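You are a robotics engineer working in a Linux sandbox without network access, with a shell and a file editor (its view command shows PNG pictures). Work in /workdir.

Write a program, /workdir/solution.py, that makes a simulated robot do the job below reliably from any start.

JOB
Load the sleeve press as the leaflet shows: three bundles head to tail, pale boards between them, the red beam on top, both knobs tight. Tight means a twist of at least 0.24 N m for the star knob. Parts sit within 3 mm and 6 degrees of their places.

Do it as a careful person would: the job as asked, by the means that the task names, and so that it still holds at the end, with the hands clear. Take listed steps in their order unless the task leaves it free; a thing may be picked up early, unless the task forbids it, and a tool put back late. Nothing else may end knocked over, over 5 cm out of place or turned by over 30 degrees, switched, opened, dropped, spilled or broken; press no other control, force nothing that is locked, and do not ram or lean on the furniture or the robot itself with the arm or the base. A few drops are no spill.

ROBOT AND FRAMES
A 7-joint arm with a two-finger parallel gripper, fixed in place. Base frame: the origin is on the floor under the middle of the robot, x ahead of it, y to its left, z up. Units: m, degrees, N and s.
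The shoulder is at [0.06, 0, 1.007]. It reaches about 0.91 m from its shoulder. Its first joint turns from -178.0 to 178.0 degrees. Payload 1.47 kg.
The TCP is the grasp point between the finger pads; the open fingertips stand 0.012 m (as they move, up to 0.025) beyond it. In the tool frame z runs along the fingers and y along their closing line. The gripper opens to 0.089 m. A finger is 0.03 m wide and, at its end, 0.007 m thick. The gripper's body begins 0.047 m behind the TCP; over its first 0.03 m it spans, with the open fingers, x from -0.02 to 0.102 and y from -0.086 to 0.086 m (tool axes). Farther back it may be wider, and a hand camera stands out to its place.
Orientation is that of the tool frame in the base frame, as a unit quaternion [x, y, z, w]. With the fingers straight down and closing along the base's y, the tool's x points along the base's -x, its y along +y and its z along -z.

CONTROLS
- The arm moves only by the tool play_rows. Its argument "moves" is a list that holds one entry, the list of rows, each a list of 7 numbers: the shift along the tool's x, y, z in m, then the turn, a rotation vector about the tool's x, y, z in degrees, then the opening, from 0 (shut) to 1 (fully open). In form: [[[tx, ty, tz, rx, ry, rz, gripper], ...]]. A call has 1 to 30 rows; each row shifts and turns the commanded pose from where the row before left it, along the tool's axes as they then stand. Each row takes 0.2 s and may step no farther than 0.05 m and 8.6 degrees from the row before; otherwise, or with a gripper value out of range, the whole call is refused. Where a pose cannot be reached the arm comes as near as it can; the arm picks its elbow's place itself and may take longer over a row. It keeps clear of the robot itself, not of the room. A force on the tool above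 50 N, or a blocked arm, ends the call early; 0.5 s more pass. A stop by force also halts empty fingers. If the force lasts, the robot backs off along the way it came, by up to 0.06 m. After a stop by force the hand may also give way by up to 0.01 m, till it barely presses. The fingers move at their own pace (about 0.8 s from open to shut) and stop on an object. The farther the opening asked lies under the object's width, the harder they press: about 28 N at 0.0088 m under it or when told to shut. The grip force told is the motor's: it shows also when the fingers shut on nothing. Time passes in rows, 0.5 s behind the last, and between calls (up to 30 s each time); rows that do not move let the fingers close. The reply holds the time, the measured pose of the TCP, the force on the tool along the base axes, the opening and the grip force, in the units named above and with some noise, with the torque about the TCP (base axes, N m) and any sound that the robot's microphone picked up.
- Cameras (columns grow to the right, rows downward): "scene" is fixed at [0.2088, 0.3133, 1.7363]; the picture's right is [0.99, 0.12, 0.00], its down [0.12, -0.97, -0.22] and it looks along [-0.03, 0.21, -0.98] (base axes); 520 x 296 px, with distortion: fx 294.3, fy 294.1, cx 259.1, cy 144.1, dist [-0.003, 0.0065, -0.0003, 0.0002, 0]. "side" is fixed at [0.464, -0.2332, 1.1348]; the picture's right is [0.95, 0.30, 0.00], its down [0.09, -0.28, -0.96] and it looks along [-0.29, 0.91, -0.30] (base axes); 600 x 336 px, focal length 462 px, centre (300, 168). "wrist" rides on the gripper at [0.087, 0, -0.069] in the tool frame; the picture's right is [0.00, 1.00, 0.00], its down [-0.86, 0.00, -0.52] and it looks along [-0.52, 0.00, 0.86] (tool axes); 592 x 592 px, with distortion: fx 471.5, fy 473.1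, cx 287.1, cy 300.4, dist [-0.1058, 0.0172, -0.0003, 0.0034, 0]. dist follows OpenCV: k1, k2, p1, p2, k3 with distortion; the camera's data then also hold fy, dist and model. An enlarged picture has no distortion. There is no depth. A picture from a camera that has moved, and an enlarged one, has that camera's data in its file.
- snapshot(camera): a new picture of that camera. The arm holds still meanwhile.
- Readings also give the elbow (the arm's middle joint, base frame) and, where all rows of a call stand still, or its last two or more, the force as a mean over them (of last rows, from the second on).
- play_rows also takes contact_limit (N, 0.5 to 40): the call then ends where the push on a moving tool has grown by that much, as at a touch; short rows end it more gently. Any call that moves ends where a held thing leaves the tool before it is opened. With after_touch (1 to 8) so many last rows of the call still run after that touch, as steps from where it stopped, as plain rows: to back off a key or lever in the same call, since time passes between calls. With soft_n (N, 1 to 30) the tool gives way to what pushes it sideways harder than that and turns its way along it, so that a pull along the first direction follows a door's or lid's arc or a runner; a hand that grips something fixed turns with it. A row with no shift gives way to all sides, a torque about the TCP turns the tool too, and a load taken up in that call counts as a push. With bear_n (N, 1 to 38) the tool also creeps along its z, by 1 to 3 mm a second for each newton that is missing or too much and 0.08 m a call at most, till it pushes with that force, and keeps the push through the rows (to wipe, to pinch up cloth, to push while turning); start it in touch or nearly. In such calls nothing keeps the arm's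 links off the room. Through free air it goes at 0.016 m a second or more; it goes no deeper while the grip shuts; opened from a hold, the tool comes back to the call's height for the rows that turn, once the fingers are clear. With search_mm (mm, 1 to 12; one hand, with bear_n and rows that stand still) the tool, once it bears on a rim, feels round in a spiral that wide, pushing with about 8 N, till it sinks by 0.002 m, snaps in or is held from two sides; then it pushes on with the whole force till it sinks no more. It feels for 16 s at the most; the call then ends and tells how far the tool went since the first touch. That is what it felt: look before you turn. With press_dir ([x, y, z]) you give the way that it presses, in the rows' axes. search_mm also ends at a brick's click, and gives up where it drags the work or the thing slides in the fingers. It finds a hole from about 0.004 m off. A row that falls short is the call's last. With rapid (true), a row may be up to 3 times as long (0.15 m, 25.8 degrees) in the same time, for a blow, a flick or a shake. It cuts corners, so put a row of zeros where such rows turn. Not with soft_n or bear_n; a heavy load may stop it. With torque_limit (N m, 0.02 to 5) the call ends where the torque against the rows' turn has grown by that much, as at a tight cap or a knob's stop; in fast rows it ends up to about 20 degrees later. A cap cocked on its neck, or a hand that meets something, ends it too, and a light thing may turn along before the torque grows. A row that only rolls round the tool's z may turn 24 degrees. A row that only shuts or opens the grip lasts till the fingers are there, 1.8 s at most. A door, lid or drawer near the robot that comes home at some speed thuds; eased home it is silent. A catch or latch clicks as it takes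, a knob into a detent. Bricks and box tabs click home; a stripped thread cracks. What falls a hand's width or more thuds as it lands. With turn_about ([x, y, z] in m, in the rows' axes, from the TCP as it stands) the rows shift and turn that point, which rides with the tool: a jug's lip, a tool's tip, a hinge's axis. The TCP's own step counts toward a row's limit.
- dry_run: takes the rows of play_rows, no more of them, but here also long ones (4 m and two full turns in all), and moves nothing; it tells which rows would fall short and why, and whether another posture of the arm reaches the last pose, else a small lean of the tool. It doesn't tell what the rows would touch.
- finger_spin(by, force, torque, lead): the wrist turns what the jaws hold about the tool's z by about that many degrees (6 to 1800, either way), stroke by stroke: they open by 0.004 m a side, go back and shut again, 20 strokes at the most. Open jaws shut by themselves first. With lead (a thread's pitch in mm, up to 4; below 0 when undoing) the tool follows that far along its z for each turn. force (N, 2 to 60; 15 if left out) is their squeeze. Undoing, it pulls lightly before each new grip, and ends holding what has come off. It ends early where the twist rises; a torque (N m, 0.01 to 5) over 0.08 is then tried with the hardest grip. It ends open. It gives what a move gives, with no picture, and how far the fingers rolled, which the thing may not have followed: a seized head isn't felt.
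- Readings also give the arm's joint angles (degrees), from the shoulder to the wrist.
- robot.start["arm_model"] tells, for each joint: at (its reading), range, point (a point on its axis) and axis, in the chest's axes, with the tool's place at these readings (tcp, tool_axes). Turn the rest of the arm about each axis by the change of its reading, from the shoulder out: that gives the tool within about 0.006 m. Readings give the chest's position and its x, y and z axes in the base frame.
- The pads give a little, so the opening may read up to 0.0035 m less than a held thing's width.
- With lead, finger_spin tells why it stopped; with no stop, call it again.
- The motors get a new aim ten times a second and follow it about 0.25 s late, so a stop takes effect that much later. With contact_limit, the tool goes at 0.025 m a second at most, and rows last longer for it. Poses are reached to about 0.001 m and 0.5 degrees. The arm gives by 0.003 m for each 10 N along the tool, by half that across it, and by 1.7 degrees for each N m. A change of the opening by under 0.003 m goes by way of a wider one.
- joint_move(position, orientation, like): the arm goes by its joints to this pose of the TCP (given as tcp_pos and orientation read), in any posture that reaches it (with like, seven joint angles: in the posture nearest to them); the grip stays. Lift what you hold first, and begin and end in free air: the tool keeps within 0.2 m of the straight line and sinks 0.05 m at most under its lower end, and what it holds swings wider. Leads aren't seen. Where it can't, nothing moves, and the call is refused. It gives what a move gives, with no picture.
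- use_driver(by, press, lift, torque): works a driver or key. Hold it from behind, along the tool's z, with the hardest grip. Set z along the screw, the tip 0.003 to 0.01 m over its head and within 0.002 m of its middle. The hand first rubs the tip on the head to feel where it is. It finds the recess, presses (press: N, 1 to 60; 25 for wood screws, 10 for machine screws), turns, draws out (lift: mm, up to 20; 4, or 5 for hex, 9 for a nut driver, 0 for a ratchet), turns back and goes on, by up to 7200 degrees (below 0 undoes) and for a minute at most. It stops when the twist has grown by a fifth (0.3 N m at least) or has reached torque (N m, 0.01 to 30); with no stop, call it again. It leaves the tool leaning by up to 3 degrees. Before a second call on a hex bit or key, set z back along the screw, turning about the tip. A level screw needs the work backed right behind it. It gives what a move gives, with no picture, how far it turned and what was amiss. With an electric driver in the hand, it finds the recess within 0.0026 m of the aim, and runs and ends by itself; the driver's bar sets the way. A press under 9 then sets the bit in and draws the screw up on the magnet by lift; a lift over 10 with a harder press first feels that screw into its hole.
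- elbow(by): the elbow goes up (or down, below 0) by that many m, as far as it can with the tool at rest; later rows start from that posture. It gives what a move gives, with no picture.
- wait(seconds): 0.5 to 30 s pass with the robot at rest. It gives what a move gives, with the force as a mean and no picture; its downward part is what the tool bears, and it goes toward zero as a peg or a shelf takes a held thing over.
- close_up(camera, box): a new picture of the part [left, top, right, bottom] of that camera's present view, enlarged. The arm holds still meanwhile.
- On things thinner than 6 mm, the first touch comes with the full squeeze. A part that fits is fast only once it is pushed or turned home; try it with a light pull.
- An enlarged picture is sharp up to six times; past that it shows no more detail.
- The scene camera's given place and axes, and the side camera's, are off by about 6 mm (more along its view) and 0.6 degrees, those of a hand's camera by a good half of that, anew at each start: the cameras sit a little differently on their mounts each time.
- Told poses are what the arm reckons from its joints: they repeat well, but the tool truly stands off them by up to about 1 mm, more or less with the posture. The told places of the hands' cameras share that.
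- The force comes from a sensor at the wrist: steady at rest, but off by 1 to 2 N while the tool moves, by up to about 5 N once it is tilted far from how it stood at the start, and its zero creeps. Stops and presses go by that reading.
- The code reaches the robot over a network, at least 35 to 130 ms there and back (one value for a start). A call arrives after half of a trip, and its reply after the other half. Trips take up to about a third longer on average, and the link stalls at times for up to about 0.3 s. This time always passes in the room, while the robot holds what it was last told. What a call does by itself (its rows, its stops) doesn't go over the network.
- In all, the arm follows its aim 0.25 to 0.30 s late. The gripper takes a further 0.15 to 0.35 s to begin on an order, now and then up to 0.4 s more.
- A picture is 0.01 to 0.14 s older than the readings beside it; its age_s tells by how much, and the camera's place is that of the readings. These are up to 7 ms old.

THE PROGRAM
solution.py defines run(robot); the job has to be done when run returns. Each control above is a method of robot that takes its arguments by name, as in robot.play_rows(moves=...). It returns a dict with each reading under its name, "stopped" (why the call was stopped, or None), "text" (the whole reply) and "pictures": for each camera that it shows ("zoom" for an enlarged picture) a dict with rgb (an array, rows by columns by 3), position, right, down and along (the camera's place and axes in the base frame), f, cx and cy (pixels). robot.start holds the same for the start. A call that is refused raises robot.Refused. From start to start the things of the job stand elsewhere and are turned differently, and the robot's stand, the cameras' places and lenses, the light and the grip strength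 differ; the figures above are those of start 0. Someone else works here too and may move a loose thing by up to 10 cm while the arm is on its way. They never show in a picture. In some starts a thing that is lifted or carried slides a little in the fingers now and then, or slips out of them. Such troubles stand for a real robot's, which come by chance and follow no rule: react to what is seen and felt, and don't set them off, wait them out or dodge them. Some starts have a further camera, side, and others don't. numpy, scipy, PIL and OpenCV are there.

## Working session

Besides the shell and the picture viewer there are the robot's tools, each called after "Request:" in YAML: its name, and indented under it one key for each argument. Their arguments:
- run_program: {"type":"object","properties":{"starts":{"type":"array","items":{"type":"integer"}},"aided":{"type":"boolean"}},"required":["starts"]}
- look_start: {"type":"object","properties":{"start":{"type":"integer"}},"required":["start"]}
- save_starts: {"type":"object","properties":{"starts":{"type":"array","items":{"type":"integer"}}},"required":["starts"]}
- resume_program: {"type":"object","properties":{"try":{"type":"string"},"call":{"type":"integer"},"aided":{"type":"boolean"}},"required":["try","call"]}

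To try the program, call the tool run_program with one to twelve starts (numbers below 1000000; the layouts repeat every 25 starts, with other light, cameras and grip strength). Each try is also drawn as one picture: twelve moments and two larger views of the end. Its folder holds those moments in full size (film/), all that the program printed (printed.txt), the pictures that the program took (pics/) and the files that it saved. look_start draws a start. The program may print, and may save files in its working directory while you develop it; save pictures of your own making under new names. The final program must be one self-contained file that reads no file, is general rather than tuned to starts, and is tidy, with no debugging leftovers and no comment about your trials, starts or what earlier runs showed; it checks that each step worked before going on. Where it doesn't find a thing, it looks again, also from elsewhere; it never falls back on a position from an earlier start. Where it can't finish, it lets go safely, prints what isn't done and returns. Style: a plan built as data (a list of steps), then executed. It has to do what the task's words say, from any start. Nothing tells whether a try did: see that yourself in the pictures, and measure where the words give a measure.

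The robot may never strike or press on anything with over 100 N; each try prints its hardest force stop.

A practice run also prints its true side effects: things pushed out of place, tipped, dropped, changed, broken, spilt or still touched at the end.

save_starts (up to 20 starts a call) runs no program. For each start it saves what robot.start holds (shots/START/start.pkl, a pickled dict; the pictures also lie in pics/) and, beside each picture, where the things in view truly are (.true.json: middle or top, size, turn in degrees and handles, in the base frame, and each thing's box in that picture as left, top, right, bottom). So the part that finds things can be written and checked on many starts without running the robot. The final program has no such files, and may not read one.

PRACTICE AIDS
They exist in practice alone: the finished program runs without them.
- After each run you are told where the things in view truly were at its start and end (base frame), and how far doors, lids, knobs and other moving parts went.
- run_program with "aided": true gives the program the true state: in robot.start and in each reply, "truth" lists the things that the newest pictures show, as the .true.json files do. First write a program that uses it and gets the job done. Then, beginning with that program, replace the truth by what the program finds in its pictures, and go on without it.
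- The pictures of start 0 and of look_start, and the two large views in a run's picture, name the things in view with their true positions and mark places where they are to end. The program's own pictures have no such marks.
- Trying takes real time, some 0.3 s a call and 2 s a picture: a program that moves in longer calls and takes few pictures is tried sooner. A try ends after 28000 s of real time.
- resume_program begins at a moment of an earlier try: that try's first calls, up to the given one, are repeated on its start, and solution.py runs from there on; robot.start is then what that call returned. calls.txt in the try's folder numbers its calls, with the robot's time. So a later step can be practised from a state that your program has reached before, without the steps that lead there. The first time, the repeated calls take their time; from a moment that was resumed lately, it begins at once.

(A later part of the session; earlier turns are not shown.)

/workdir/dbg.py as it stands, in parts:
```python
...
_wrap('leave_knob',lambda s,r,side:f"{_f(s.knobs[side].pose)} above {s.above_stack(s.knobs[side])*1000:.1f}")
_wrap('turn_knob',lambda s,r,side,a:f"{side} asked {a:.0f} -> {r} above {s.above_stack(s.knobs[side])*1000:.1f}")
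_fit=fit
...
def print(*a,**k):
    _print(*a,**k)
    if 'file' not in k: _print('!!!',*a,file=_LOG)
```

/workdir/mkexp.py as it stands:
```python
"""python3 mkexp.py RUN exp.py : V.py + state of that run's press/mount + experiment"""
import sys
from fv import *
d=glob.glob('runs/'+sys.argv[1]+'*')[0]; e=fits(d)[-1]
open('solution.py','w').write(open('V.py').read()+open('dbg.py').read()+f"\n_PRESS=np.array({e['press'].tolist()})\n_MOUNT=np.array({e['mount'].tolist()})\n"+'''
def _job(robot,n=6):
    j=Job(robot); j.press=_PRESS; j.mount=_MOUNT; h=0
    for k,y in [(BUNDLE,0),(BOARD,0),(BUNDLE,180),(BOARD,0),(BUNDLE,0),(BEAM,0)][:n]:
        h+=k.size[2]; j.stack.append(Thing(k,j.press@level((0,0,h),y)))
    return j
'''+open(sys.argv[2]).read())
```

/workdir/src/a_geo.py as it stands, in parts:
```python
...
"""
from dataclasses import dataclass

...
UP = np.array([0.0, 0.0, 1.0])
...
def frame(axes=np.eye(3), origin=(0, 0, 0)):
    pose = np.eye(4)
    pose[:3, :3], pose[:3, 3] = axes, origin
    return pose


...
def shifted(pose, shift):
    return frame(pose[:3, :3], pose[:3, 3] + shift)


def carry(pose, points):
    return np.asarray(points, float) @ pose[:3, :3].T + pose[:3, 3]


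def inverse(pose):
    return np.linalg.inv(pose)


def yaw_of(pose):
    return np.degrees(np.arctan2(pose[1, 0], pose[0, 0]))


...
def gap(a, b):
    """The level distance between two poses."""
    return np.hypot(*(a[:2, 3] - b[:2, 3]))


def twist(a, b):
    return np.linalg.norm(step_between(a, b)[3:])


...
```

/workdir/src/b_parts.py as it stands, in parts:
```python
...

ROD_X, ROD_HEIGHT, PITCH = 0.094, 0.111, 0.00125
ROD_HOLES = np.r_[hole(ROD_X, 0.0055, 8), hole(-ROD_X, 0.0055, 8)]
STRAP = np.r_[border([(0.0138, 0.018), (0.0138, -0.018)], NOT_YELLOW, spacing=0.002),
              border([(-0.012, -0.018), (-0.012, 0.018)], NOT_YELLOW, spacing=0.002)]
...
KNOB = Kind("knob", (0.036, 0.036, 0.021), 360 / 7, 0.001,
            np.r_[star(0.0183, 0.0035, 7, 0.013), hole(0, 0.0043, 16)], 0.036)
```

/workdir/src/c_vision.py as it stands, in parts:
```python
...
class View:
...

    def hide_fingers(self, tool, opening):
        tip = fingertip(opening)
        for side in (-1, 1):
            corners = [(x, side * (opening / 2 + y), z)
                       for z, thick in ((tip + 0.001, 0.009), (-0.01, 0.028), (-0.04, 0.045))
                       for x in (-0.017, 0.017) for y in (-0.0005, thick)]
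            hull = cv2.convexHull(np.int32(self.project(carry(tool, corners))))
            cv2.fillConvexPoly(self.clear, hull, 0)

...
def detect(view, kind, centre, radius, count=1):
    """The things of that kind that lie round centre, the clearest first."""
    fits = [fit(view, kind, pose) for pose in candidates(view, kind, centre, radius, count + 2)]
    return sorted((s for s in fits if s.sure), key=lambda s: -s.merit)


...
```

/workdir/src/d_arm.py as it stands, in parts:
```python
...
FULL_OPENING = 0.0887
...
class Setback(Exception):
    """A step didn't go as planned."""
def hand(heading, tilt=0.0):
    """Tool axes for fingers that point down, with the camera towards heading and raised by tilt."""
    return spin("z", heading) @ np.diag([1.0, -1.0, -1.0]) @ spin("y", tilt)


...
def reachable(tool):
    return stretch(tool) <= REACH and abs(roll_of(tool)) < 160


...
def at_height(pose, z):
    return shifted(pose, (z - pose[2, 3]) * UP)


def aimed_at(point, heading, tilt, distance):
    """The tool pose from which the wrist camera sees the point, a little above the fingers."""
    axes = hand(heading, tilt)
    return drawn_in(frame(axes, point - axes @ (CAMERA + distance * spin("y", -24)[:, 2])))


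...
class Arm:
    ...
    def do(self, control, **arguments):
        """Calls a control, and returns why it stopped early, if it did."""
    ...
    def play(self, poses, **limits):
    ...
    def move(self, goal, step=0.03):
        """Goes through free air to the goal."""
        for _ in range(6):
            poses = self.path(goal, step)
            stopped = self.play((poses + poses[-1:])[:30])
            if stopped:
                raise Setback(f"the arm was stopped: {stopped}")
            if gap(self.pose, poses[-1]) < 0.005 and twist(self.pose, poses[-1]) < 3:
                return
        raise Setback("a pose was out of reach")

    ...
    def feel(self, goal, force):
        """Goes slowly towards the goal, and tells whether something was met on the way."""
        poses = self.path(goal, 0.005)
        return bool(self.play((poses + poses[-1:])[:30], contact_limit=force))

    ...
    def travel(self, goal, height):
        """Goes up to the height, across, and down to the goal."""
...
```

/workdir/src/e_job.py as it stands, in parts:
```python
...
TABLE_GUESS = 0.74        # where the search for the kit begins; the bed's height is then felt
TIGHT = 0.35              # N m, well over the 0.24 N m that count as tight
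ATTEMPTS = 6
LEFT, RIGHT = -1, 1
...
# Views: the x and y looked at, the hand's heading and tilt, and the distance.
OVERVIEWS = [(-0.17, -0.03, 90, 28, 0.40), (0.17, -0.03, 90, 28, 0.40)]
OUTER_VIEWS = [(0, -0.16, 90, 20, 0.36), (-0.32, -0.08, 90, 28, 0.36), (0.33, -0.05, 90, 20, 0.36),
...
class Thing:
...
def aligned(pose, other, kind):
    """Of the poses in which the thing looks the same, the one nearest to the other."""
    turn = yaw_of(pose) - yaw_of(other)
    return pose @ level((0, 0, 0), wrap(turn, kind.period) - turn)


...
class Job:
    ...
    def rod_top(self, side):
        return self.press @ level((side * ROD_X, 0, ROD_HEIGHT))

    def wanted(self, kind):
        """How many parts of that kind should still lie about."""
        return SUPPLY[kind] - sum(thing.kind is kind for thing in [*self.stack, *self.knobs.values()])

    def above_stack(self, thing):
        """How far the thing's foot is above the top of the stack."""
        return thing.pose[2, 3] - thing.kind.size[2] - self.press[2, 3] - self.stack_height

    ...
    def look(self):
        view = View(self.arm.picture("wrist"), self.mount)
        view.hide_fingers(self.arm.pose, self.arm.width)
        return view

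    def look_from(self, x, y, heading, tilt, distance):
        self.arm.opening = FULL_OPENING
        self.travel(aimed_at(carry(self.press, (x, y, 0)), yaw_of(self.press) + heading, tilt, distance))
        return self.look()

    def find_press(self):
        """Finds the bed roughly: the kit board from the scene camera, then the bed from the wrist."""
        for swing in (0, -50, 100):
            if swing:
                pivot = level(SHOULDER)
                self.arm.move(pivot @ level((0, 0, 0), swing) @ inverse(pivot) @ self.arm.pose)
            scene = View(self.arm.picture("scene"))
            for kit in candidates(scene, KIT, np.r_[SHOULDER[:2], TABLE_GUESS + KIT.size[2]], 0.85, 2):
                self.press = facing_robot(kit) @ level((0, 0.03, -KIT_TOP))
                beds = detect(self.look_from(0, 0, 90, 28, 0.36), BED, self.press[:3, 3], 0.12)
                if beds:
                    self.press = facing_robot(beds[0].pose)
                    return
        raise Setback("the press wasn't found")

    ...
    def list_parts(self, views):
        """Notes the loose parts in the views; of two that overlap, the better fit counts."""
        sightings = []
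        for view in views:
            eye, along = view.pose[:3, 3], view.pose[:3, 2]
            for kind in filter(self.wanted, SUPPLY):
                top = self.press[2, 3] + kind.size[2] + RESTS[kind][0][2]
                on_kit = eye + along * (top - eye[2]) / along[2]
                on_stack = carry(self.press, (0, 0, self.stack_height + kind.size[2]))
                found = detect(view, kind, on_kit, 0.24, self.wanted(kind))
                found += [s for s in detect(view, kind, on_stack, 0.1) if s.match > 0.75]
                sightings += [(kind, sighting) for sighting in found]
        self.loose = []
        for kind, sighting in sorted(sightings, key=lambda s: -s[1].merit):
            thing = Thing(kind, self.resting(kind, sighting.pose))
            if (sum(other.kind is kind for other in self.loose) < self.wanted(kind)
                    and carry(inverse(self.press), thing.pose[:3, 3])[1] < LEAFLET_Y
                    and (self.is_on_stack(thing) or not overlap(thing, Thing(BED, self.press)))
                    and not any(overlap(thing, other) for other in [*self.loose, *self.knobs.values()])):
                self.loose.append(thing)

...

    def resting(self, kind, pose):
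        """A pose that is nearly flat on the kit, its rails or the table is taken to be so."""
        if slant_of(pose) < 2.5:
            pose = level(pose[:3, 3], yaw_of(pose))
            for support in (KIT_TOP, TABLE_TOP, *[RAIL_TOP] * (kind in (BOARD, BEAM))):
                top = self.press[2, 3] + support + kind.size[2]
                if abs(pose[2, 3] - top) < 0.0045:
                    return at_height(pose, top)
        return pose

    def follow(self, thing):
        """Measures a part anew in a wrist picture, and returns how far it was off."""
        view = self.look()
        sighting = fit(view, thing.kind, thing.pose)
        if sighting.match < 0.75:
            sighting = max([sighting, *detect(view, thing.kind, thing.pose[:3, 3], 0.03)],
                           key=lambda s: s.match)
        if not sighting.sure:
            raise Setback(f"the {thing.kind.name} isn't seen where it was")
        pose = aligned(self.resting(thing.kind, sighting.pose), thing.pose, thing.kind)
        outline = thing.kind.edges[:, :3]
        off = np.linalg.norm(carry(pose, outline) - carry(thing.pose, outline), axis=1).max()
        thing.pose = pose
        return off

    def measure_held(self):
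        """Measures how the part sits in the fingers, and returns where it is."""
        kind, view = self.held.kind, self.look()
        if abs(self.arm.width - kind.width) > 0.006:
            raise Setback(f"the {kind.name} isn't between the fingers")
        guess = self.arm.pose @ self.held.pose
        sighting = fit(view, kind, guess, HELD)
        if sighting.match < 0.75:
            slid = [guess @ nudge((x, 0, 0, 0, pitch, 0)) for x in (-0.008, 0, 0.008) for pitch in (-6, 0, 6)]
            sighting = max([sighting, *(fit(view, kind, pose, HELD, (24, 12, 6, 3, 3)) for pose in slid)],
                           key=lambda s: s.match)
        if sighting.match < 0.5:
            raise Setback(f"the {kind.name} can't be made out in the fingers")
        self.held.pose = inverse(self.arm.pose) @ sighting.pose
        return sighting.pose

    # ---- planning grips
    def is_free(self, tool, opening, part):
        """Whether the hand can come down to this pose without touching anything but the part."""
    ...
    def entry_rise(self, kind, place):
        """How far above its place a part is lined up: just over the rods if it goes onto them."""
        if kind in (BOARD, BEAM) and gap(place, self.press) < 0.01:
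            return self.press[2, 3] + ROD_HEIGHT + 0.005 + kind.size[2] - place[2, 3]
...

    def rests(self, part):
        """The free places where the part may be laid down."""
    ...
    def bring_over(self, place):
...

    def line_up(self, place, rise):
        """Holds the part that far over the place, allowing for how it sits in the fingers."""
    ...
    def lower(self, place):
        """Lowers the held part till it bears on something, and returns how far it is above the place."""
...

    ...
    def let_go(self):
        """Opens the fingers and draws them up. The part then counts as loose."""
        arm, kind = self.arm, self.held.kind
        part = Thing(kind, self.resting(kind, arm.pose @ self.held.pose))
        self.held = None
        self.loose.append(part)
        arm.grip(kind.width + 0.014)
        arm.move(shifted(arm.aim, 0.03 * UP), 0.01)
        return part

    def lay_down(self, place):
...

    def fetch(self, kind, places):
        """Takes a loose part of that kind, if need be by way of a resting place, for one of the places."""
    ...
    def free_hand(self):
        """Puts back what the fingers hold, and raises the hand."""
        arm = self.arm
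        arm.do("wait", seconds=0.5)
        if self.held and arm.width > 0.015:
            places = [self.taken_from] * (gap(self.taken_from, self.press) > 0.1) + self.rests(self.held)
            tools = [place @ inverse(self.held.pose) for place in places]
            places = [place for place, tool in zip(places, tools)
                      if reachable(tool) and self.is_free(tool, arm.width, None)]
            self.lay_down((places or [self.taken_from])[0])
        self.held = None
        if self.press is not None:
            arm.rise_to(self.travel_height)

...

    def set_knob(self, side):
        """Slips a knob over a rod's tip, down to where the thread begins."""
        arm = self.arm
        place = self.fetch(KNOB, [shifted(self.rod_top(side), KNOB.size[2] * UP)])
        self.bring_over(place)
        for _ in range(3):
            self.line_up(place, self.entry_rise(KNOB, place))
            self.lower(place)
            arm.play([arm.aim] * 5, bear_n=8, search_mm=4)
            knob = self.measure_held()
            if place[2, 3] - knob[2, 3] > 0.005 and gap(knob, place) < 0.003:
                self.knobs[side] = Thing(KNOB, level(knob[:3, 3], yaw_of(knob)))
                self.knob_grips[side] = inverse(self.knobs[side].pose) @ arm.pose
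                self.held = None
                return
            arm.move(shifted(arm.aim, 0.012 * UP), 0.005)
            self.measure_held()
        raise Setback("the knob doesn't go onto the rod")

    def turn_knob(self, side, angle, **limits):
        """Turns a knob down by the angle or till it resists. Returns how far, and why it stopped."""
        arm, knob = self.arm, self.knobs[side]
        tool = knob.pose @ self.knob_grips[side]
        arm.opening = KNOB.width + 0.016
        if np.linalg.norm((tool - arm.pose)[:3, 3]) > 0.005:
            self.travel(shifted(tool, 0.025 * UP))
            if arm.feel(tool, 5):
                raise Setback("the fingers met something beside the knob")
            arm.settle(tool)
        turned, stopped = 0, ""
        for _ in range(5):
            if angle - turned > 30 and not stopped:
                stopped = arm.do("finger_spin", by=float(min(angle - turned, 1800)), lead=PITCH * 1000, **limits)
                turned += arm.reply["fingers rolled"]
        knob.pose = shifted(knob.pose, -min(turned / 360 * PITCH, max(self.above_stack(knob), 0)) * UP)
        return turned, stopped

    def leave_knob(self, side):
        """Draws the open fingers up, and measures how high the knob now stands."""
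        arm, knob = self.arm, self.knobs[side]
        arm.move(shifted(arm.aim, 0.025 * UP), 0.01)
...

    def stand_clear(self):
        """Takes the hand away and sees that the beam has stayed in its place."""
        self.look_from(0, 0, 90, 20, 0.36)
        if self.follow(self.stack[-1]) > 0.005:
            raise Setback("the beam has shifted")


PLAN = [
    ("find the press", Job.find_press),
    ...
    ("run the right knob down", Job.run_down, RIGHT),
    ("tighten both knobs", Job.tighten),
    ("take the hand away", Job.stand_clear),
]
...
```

```bash
cd /workdir && python3 - <<'E'
p='src/c_vision.py'; s=open(p).read()
s=s.replace('''    def hide_fingers(''','''    def slid_to(self, pose, z):
        """The pose shifted along the line of sight, where a fit is least certain, to that height."""
        sight = pose[:3, 3] - self.pose[:3, 3]
        return shifted(pose, sight * (z - pose[2, 3]) / sight[2])

    def hide_fingers(''')
open(p,'w').write(s)

p='src/d_arm.py'; s=open(p).read()
s=s.replace('''        for _ in range(6):
            self.move(goal)
            if gap(self.pose, goal) < 0.0004 and twist(self.pose, goal) < 0.3:
                return
''','''        for tolerance in (0.0004, 0.0004, 0.0005, 0.0006, 0.0007):
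            self.move(goal)
            if gap(self.pose, goal) < tolerance and twist(self.pose, goal) < 0.4:
                return
''')
open(p,'w').write(s)

p='src/e_job.py'; s=open(p).read()
def rep(a,b):
    global s
    assert a in s, a
    s=s.replace(a,b)
rep('''TIGHT = 0.35              # N m, well over the 0.24 N m that count as tight
''','''TIGHT = 0.24              # N m
''')
rep('''                sightings += [(kind, sighting) for sighting in found]
        self.loose = []
        for kind, sighting in sorted(sightings, key=lambda s: -s[1].merit):
            thing = Thing(kind, self.resting(kind, sighting.pose))
            if (sum(other.kind is kind for other in self.loose) < self.wanted(kind)
''','''                sightings += [(s.merit, Thing(kind, self.resting(view, kind, s.pose))) for s in found]
        self.loose = []
        for _, thing in sorted(sightings, key=lambda sighting: -sighting[0]):
            if (sum(other.kind is thing.kind for other in self.loose) < self.wanted(thing.kind)
''')
rep("def resting(self, kind, pose):","def resting(self, view, kind, pose):")
rep("                    return at_height(pose, top)\n","                    return view.slid_to(pose, top)\n")
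rep("aligned(self.resting(thing.kind, sighting.pose)","aligned(self.resting(view, thing.kind, sighting.pose)")
rep("part = Thing(kind, self.resting(kind, arm.pose @ self.held.pose))","part = Thing(kind, arm.pose @ self.held.pose)")
rep('''        self.held.pose = inverse(self.arm.pose) @ sighting.pose
        return sighting.pose
''','''        pose = sighting.pose
        if kind is KNOB and abs(pose[2, 3] - guess[2, 3]) < 0.004:      # too small to tell its distance
            pose = view.slid_to(pose, guess[2, 3])
        self.held.pose = inverse(self.arm.pose) @ pose
        return pose
''')
rep('''            places = [self.taken_from] * (gap(self.taken_from, self.press) > 0.1) + self.rests(self.held)
            tools = [place @ inverse(self.held.pose) for place in places]
            places = [place for place, tool in zip(places, tools)
                      if reachable(tool) and self.is_free(tool, arm.width, None)]
            self.lay_down((places or [self.taken_from])[0])
''','''            places = [place for place in [self.taken_from, *self.rests(self.held)]
                      if gap(place, self.press) > 0.1 and reachable(place @ inverse(self.held.pose))
                      and self.is_free(place @ inverse(self.held.pose), arm.width, None)]
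            self.lay_down((places or [self.taken_from])[0])
''')
a=s.index("    def set_knob("); b=s.index("PLAN = [")
s=s[:a]+'''    def set_knob(self, side):
        """Slips a knob over a rod's tip, down to where the thread begins."""
        arm = self.arm
        place = self.fetch(KNOB, [shifted(self.rod_top(side), KNOB.size[2] * UP)])
        grip = inverse(self.held.pose)
        self.bring_over(place)
        for _ in range(3):
            self.line_up(place, self.entry_rise(KNOB, place))
            self.lower(place)
            arm.play([arm.aim] * 5, bear_n=8, search_mm=4)
            knob = self.measure_held()
            if place[2, 3] - knob[2, 3] > 0.6 * PLAIN_TIP and gap(knob, place) < 0.007:
                self.knobs[side], self.knob_grips[side] = Thing(KNOB, shifted(place, -PLAIN_TIP * UP)), grip
                self.held = None
                return
            arm.move(shifted(arm.aim, 0.012 * UP), 0.005)
            self.measure_held()
        raise Setback("the knob doesn't go onto the rod")

    def reach_knob(self, side):
        """Brings the fingers round a knob that is on its rod, unless they are there already."""
        arm, tool = self.arm, self.knobs[side].pose @ self.knob_grips[side]
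        arm.opening = KNOB.width + 0.016
        if np.linalg.norm((tool - arm.pose)[:3, 3]) > 0.007:
            self.travel(shifted(tool, 0.025 * UP))
            if arm.feel(tool, 5):
                raise Setback("the fingers met something beside the knob")

    def turn_knob(self, side, angle, **limits):
        """Turns a knob down by about the angle, and returns why it stopped short, if it did."""
        knob = self.knobs[side]
        stopped = self.arm.do("finger_spin", by=float(min(angle, 1800)), lead=PITCH * 1000, **limits)
        descent = self.arm.reply["fingers rolled"] / 360 * PITCH
        knob.pose = shifted(knob.pose, -min(descent, self.above_stack(knob)) * UP)
        return stopped

    def leave_knob(self, side):
        """Draws the open fingers up, and sees that the knob is as far down as it was turned."""
        arm, knob = self.arm, self.knobs[side]
        arm.move(shifted(arm.aim, 0.025 * UP), 0.01)
        seen = detect(self.look(), KNOB, knob.pose[:3, 3], 0.005)
        if not seen:
            raise Setback("the knob isn't seen on its rod")
        if seen[0].pose[2, 3] > knob.pose[2, 3] + 0.0045:
            knob.pose = at_height(knob.pose, seen[0].pose[2, 3])
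            raise Setback("the knob hasn't gone down its rod")

    def run_down(self, side):
        """Turns a knob down to just above the beam, so that the beam stays level till both are on."""
        self.reach_knob(side)
        for _ in range(4):
            angle = 360 * (self.above_stack(self.knobs[side]) - 0.0007) / PITCH
            if angle < 40 or self.turn_knob(side, angle):
                break
        self.leave_knob(side)

    def tighten(self, side, torque):
        """Turns a knob till it resists with the torque or, if the fingers slip first, is surely tight."""
        self.reach_knob(side)
        reached = 0
        for _ in range(3):
            if reached < torque:
                stopped = self.turn_knob(side, 720, torque=torque)
                slipped = re.search(r"about ([\\d.]+) N m", stopped)
                reached = torque if "asked for" in stopped else float(slipped[1]) if slipped else reached
        self.leave_knob(side)
        if reached < TIGHT + 0.02:
            raise Setback("the knob doesn't come tight")

    def stand_clear(self):
        self.travel(shifted(self.press @ frame(hand(90)), 0.25 * UP))


'''+s[b:]
rep('''    ("tighten both knobs", Job.tighten),
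''','''    ("tighten the right knob", Job.tighten, RIGHT, 0.33),
    ("tighten the left knob", Job.tighten, LEFT, 0.33),
    ("check that the right knob is still tight", Job.tighten, RIGHT, 0.29),
    ("check that the left knob is still tight", Job.tighten, LEFT, 0.29),
''')
rep('''        self.travel(shifted(self.press @ frame(hand(90)), 0.25 * UP))''','''        self.look_from(0, 0, 90, 20, 0.36)''')
rep('''    def look_from(self, x, y, heading, tilt, distance):
        self.arm.opening = FULL_OPENING
        self.travel(aimed_at(carry(self.press, (x, y, 0)), yaw_of(self.press) + heading, tilt, distance))
        return self.look()
''','''    def face(self, x, y, heading, tilt, distance):
        self.arm.opening = FULL_OPENING
        self.travel(aimed_at(carry(self.press, (x, y, 0)), yaw_of(self.press) + heading, tilt, distance))

    def look_from(self, *view):
        self.face(*view)
        return self.look()
''')
rep('''
    def stand_clear(self):
        self.look_from(0, 0, 90, 20, 0.36)
''','')
rep('''Job.stand_clear),''','''Job.face, *FRONT_VIEW),''')
rep("self.look_from(0, 0, 90, 28, 0.36)","self.look_from(*FRONT_VIEW)")
rep("OVERVIEWS = [","FRONT_VIEW = (0, 0, 90, 28, 0.36)\nOVERVIEWS = [")
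open(p,'w').write(s)
p='src/b_parts.py'; s=open(p).read()
rep("ROD_X, ROD_HEIGHT, PITCH = 0.094, 0.111, 0.00125\n","ROD_X, ROD_HEIGHT, PITCH = 0.094, 0.111, 0.00125\nPLAIN_TIP = 0.008         # how far a knob slips onto a rod before the thread takes\n")
open(p,'w').write(s)
p='src/a_geo.py'; s=open(p).read()
rep("from dataclasses","import re\nfrom dataclasses")
open(p,'w').write(s)
p='dbg.py'; s=open(p).read()
rep('''lambda s,r,side,a:f"{side} asked''','''lambda s,r,side,a:f"{side} by''')
open(p,'w').write(s)
E
./build.sh
cat > sm.py <<'E'
"""compact summary of run folders: python3 sm.py 025"""
import sys,glob,re
for d in sorted(glob.glob('runs/'+sys.argv[1]+'*')):
    L=open(d+'/dbg.txt').read().split('\n'); print('##',d)
    placed=[]; step=''
    for i,l in enumerate(L):
        if l.startswith('====='): step=l[6:]
        if l.startswith('> follow') and i+1<len(L) and L[i+1].startswith('=====') :
            m=re.search(r'\[(\S+) (\S+) (\S+) \| (\S+)',l); placed.append(f"({m[1]},{m[2]},{m[3]}|{m[4]})")
    print(' placed',*placed)
    print(' short',*[l.split()[3] for l in L if l.startswith('> lower')])
    sp=[]
    for l in L:
        if 'finger_spin' in l:
            r=re.search(r'rolled: (\S+)',l); st='A' if 'asked for' in l else (re.search(r'about (\S+)',l) or [0,'S' if 'stopped' in l else ''])[1]
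            sp.append(f"{'L' if '[-' in l.split('}')[1][:3] else 'R'}{float(r[1]):.0f}{':'+st if st else ''}" if r else l[:200])
    print(' spins',*sp)
    print(' knob z',*[re.search(r'\[\S+ \S+ (\S+)',L[i-1])[1] for i,l in enumerate(L) if l.startswith('> leave_knob') and '[' in L[i-1]],'| unwinds',sum('joint_move' in l for l in L),'| settles',sum('settle' in l for l in L),'| min match',min(float(l.rsplit('/',1)[1]) for l in L if 'fit#' in l))
    for i,l in enumerate(L):
        if l.startswith('!!!') and 'loaded' not in l: print(' line',i+1,l)
E
```

```text
(no output)
```

Request:
run_program:
  starts: [8,43,20,31]

```text
start 8: the program ran to its end; ended at 667 s after 312 calls; force stops 0; side effects: none; picture: runs/025_start8/film.png
truly, at the start (base frame, m): yellow strapped bundle middle [0.125, 0.634, 0.762], turned -42.0 degrees; pale pressing board middle [0.193, 0.804, 0.767], turned 45.0 degrees; yellow strapped bundle middle [0.26, 0.5, 0.762], turned -47.0 degrees; pale pressing board middle [0.253, 0.744, 0.767], turned 45.0 degrees; yellow strapped bundle middle [0.394, 0.366, 0.762], turned -41.0 degrees; red beam middle [0.502, 0.495, 0.77], turned 45.0 degrees; star knob middle [0.527, 0.4, 0.762], turned -45.0 degrees; star knob middle [0.587, 0.46, 0.762], turned -45.0 degrees; iron press bed middle [0.364, 0.605, 0.816], turned -45.0 degrees; press kit board middle [0.343, 0.583, 0.751], turned -45.0 degrees
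truly, at the end (base frame, m): yellow strapped bundle middle [0.364, 0.606, 0.778], turned -45.0 degrees; pale pressing board middle [0.364, 0.605, 0.823], turned 135.0 degrees; yellow strapped bundle middle [0.364, 0.605, 0.808], turned 135.0 degrees; pale pressing board middle [0.364, 0.605, 0.793], turned 135.0 degrees; yellow strapped bundle middle [0.364, 0.606, 0.838], turned -45.0 degrees; red beam middle [0.364, 0.606, 0.857], turned 135.0 degrees; star knob middle [0.298, 0.671, 0.876], turned -49.0 degrees; star knob middle [0.558, 0.412, 0.769], turned -117.0 degrees; iron press bed middle [0.364, 0.605, 0.816], turned -45.0 degrees; press kit board middle [0.343, 0.583, 0.751], turned -45.0 degrees; press leaflet middle [0.501, 0.875, 0.873], turned -52.0 degrees
set a knob on the left rod: the part slipped out of the fingers
set a knob on the left rod: the fingers met something beside the knob
set a knob on the right rod: no knob was found
set a knob on the right rod: no knob was found
set a knob on the right rod: no knob was found
set a knob on the right rod: no knob was found
set a knob on the right rod: no knob was found
set a knob on the right rod: no knob was found
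Not done: set a knob on the right rod; run the right knob down; tighten the right knob; tighten the left knob; check that the right knob is still tight; check that the left knob is still tight; take the hand away

start 43: the program ran to its end; ended at 714 s after 268 calls; force stops 0; side effects: none; picture: runs/025_start43/film.png
truly, at the start (base frame, m): yellow strapped bundle middle [-0.016, 0.564, 0.762], turned -42.0 degrees; pale pressing board middle [0.052, 0.733, 0.767], turned 45.0 degrees; yellow strapped bundle middle [0.165, 0.405, 0.762], turned 44.0 degrees; pale pressing board middle [0.112, 0.673, 0.767], turned 45.0 degrees; yellow strapped bundle middle [0.252, 0.295, 0.762], turned -41.0 degrees; red beam middle [0.361, 0.424, 0.77], turned 45.0 degrees; star knob middle [0.372, 0.321, 0.762], turned 162.0 degrees; star knob middle [0.445, 0.389, 0.762], turned -45.0 degrees; iron press bed middle [0.223, 0.534, 0.816], turned -45.0 degrees; press kit board middle [0.202, 0.513, 0.751], turned -45.0 degrees
truly, at the end (base frame, m): yellow strapped bundle middle [0.223, 0.534, 0.778], turned -46.0 degrees; pale pressing board middle [0.223, 0.534, 0.823], turned 135.0 degrees; yellow strapped bundle middle [0.222, 0.534, 0.808], turned 135.0 degrees; pale pressing board middle [0.223, 0.534, 0.793], turned 135.0 degrees; yellow strapped bundle middle [0.222, 0.534, 0.838], turned -45.0 degrees; red beam middle [0.222, 0.534, 0.857], turned 135.0 degrees; star knob middle [0.156, 0.6, 0.875], turned -77.0 degrees; star knob middle [0.289, 0.467, 0.875], turned 47.0 degrees; iron press bed middle [0.223, 0.534, 0.816], turned -45.0 degrees; press kit board middle [0.202, 0.513, 0.751], turned -45.0 degrees; press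 leaflet middle [0.498, 0.693, 0.873], turned -39.0 degrees
lay the second board: the part slipped out of the fingers
The press is loaded and both knobs are tight.

start 20: the program ran to its end; ended at 744 s after 284 calls; force stops 0; side effects: none; picture: runs/025_start20/film.png
truly, at the start (base frame, m): yellow strapped bundle middle [0.387, 0.41, 0.762], turned -87.0 degrees; pale pressing board middle [0.555, 0.482, 0.767], turned 0.0 degrees; yellow strapped bundle middle [0.397, 0.217, 0.762], turned -154.0 degrees; pale pressing board middle [0.555, 0.397, 0.767], turned 0.0 degrees; yellow strapped bundle middle [0.387, 0.03, 0.762], turned -86.0 degrees; red beam middle [0.555, 0.045, 0.77], turned 0.0 degrees; star knob middle [0.505, -0.04, 0.762], turned -90.0 degrees; star knob middle [0.59, -0.04, 0.762], turned -90.0 degrees; iron press bed middle [0.535, 0.22, 0.816], turned -90.0 degrees; press kit board middle [0.505, 0.22, 0.751], turned -90.0 degrees; press leaflet middle [0.817, 0.131, 0.873], turned -93.0 degrees
truly, at the end (base frame, m): yellow strapped bundle middle [0.536, 0.22, 0.778], turned -90.0 degrees; pale pressing board middle [0.535, 0.221, 0.823], turned 90.0 degrees; yellow strapped bundle middle [0.536, 0.22, 0.808], turned 90.0 degrees; pale pressing board middle [0.536, 0.221, 0.793], turned 90.0 degrees; yellow strapped bundle middle [0.536, 0.222, 0.838], turned -90.0 degrees; red beam middle [0.535, 0.221, 0.856], turned 90.0 degrees; star knob middle [0.535, 0.126, 0.875], turned -6.0 degrees; star knob middle [0.535, 0.314, 0.875], turned 37.0 degrees; iron press bed middle [0.535, 0.22, 0.816], turned -90.0 degrees; press kit board middle [0.505, 0.22, 0.751], turned -90.0 degrees; press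 leaflet middle [0.817, 0.131, 0.873], turned -93.0 degrees
The press is loaded and both knobs are tight.

start 31: the program ran to its end; ended at 713 s after 255 calls; force stops 0; side effects: none; picture: runs/025_start31/film.png
truly, at the start (base frame, m): yellow strapped bundle middle [0.019, 0.599, 0.762], turned -42.0 degrees; pale pressing board middle [0.087, 0.769, 0.767], turned 45.0 degrees; yellow strapped bundle middle [0.196, 0.414, 0.762], turned 48.0 degrees; pale pressing board middle [0.147, 0.709, 0.767], turned 45.0 degrees; yellow strapped bundle middle [0.288, 0.33, 0.762], turned -41.0 degrees; red beam middle [0.396, 0.46, 0.77], turned 45.0 degrees; star knob middle [0.424, 0.39, 0.762], turned -5.0 degrees; star knob middle [0.491, 0.431, 0.762], turned 7.0 degrees
truly, at the end (base frame, m): yellow strapped bundle middle [0.258, 0.57, 0.778], turned -45.0 degrees; pale pressing board middle [0.258, 0.57, 0.823], turned 135.0 degrees; yellow strapped bundle middle [0.258, 0.57, 0.808], turned 135.0 degrees; pale pressing board middle [0.258, 0.569, 0.793], turned 135.0 degrees; yellow strapped bundle middle [0.258, 0.571, 0.838], turned -45.0 degrees; red beam middle [0.258, 0.57, 0.857], turned 135.0 degrees; star knob middle [0.192, 0.636, 0.875], turned 117.0 degrees; star knob middle [0.324, 0.503, 0.875], turned 94.0 degrees; iron press bed middle [0.258, 0.569, 0.816], turned -45.0 degrees; press kit board middle [0.237, 0.548, 0.751], turned -45.0 degrees; press leaflet middle [0.419, 0.839, 0.873], turned -51.0 degrees
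set a knob on the right rod: the knob isn't seen where it was
The press is loaded and both knobs are tight.
```

```bash
cd /workdir && ls && cat sm.py && python3 sm.py 025
```

```text
V.py
build.sh
dbg.py
dv.py
exp.py
fv.py
lay.py
lib0.py
lib1.py
mkexp.py
mont.py
pics
proto1.py
runs
shots
show.sh
sm.py
solution.py
src
src_bak1
start0
t1.py
t2.py
t3.py
t4.py
t5.py
t6.py
t7.py
t8.py
t9.py
"""compact summary of run folders: python3 sm.py 025"""
import sys,glob,re
for d in sorted(glob.glob('runs/'+sys.argv[1]+'*')):
    L=open(d+'/dbg.txt').read().split('\n'); print('##',d)
    placed=[]; step=''
    for i,l in enumerate(L):
        if l.startswith('====='): step=l[6:]
        if l.startswith('> follow') and i+1<len(L) and L[i+1].startswith('=====') :
            m=re.search(r'\[(\S+) (\S+) (\S+) \| (\S+)',l); placed.append(f"({m[1]},{m[2]},{m[3]}|{m[4]})")
    print(' placed',*placed)
    print(' short',*[l.split()[3] for l in L if l.startswith('> lower')])
    sp=[]
    for l in L:
        if 'finger_spin' in l:
            r=re.search(r'rolled: (\S+)',l); st='A' if 'asked for' in l else (re.search(r'about (\S+)',l) or [0,'S' if 'stopped' in l else ''])[1]
            sp.append(f"{'L' if '[-' in l.split('}')[1][:3] else 'R'}{float(r[1]):.0f}{':'+st if st else ''}" if r else l[:200])
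    print(' spins',*sp)
    print(' knob z',*[re.search(r'\[\S+ \S+ (\S+)',L[i-1])[1] for i,l in enumerate(L) if l.startswith('> leave_knob') and '[' in L[i-1]],'| unwinds',sum('joint_move' in l for l in L),'| settles',sum('settle' in l for l in L),'| min match',min(float(l.rsplit('/',1)[1]) for l in L if 'fit#' in l))
    for i,l in enumerate(L):
        if l.startswith('!!!') and 'loaded' not in l: print(' line',i+1,l)
## runs/025_start20
 placed (0.1,0.5,19.8|0.0) (-0.2,0.3,30.0|0.2) (-0.2,1.3,48.9|179.9) (-0.6,-0.0,60.1|-0.1) (-0.3,0.5,79.4|-0.2) (-0.8,0.3,93.7|180.0)
 short 0.4 -0.3 -0.3 -0.4 -0.5 -0.1 -0.1 -0.2 -0.2 2.0 0.4 -0.1 -1.5 -1.7 -4.2 -3.8
 spins L1060 L754 R1050 R764 R278:A L220:A R0:A L0:A
 knob z 116.9 117.4 117.0 116.8 116.8 116.6 | unwinds 2 | settles 43 | min match 0.63
## runs/025_start31
 placed (-0.3,0.4,20.7|-0.0) (0.7,0.1,30.8|179.9) (-0.4,0.5,50.3|179.9) (-0.0,0.7,61.1|-180.0) (-0.1,0.3,80.1|0.0) (-0.5,0.4,94.7|180.0)
 short 0.8 0.1 0.5 0.4 1.0 -0.0 -0.3 -0.1 -4.0
 spins L1070 L744 R1060 R754 R264:A L238:A R1:A L1:A
 knob z 117.8 117.5 117.2 116.8 117.0 117.1 | unwinds 0 | settles 26 | min match 0.0
 line 325 !!! set a knob on the right rod: the knob isn't seen where it was
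## runs/025_start43
 placed (-0.5,0.2,20.4|-0.4) (-0.1,-0.0,30.7|-179.9) (0.2,0.1,49.6|-179.8) (0.5,-0.1,60.8|179.9) (0.2,0.1,79.8|-0.2) (-0.6,0.5,94.4|179.9)
 short 0.5 0.3 -0.1 0.2 0.5 0.8 -0.6 -0.6 0.3 0.5
 spins L1060 L754 R1050 R764 R305:A L285:A R1:A L20:A
 knob z 116.8 116.7 115.6 117.1 116.3 116.1 | unwinds 0 | settles 29 | min match 0.5
 line 171 !!! lay the second board: the part slipped out of the fingers
## runs/025_start8
 placed (-0.6,0.7,20.1|-0.2) (-0.4,0.4,30.3|-179.9) (-0.6,0.2,49.9|-179.9) (-0.6,-0.7,60.5|-180.0) (-0.8,0.5,80.0|-0.1) (-0.4,0.9,94.4|180.0)
 short 0.5 0.2 0.5 0.2 0.3 0.4 0.2 -0.0 -1.1 -4.1
 spins L1070 L744
 knob z 116.9 | unwinds 2 | settles 24 | min match 0.06
 line 308 !!! set a knob on the left rod: the part slipped out of the fingers
 line 338 !!! set a knob on the left rod: the fingers met something beside the knob
 line 399 !!! set a knob on the right rod: no knob was found
 line 419 !!! set a knob on the right rod: no knob was found
 line 438 !!! set a knob on the right rod: no knob was found
 line 458 !!! set a knob on the right rod: no knob was found
 line 477 !!! set a knob on the right rod: no knob was found
 line 496 !!! set a knob on the right rod: no knob was found
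 line 499 !!! Not done: set a knob on the right rod; run the right knob down; tighten the right knob; tighten the left knob; check that the right knob is still tight; check that the left knob is still tight; take the hand away
```

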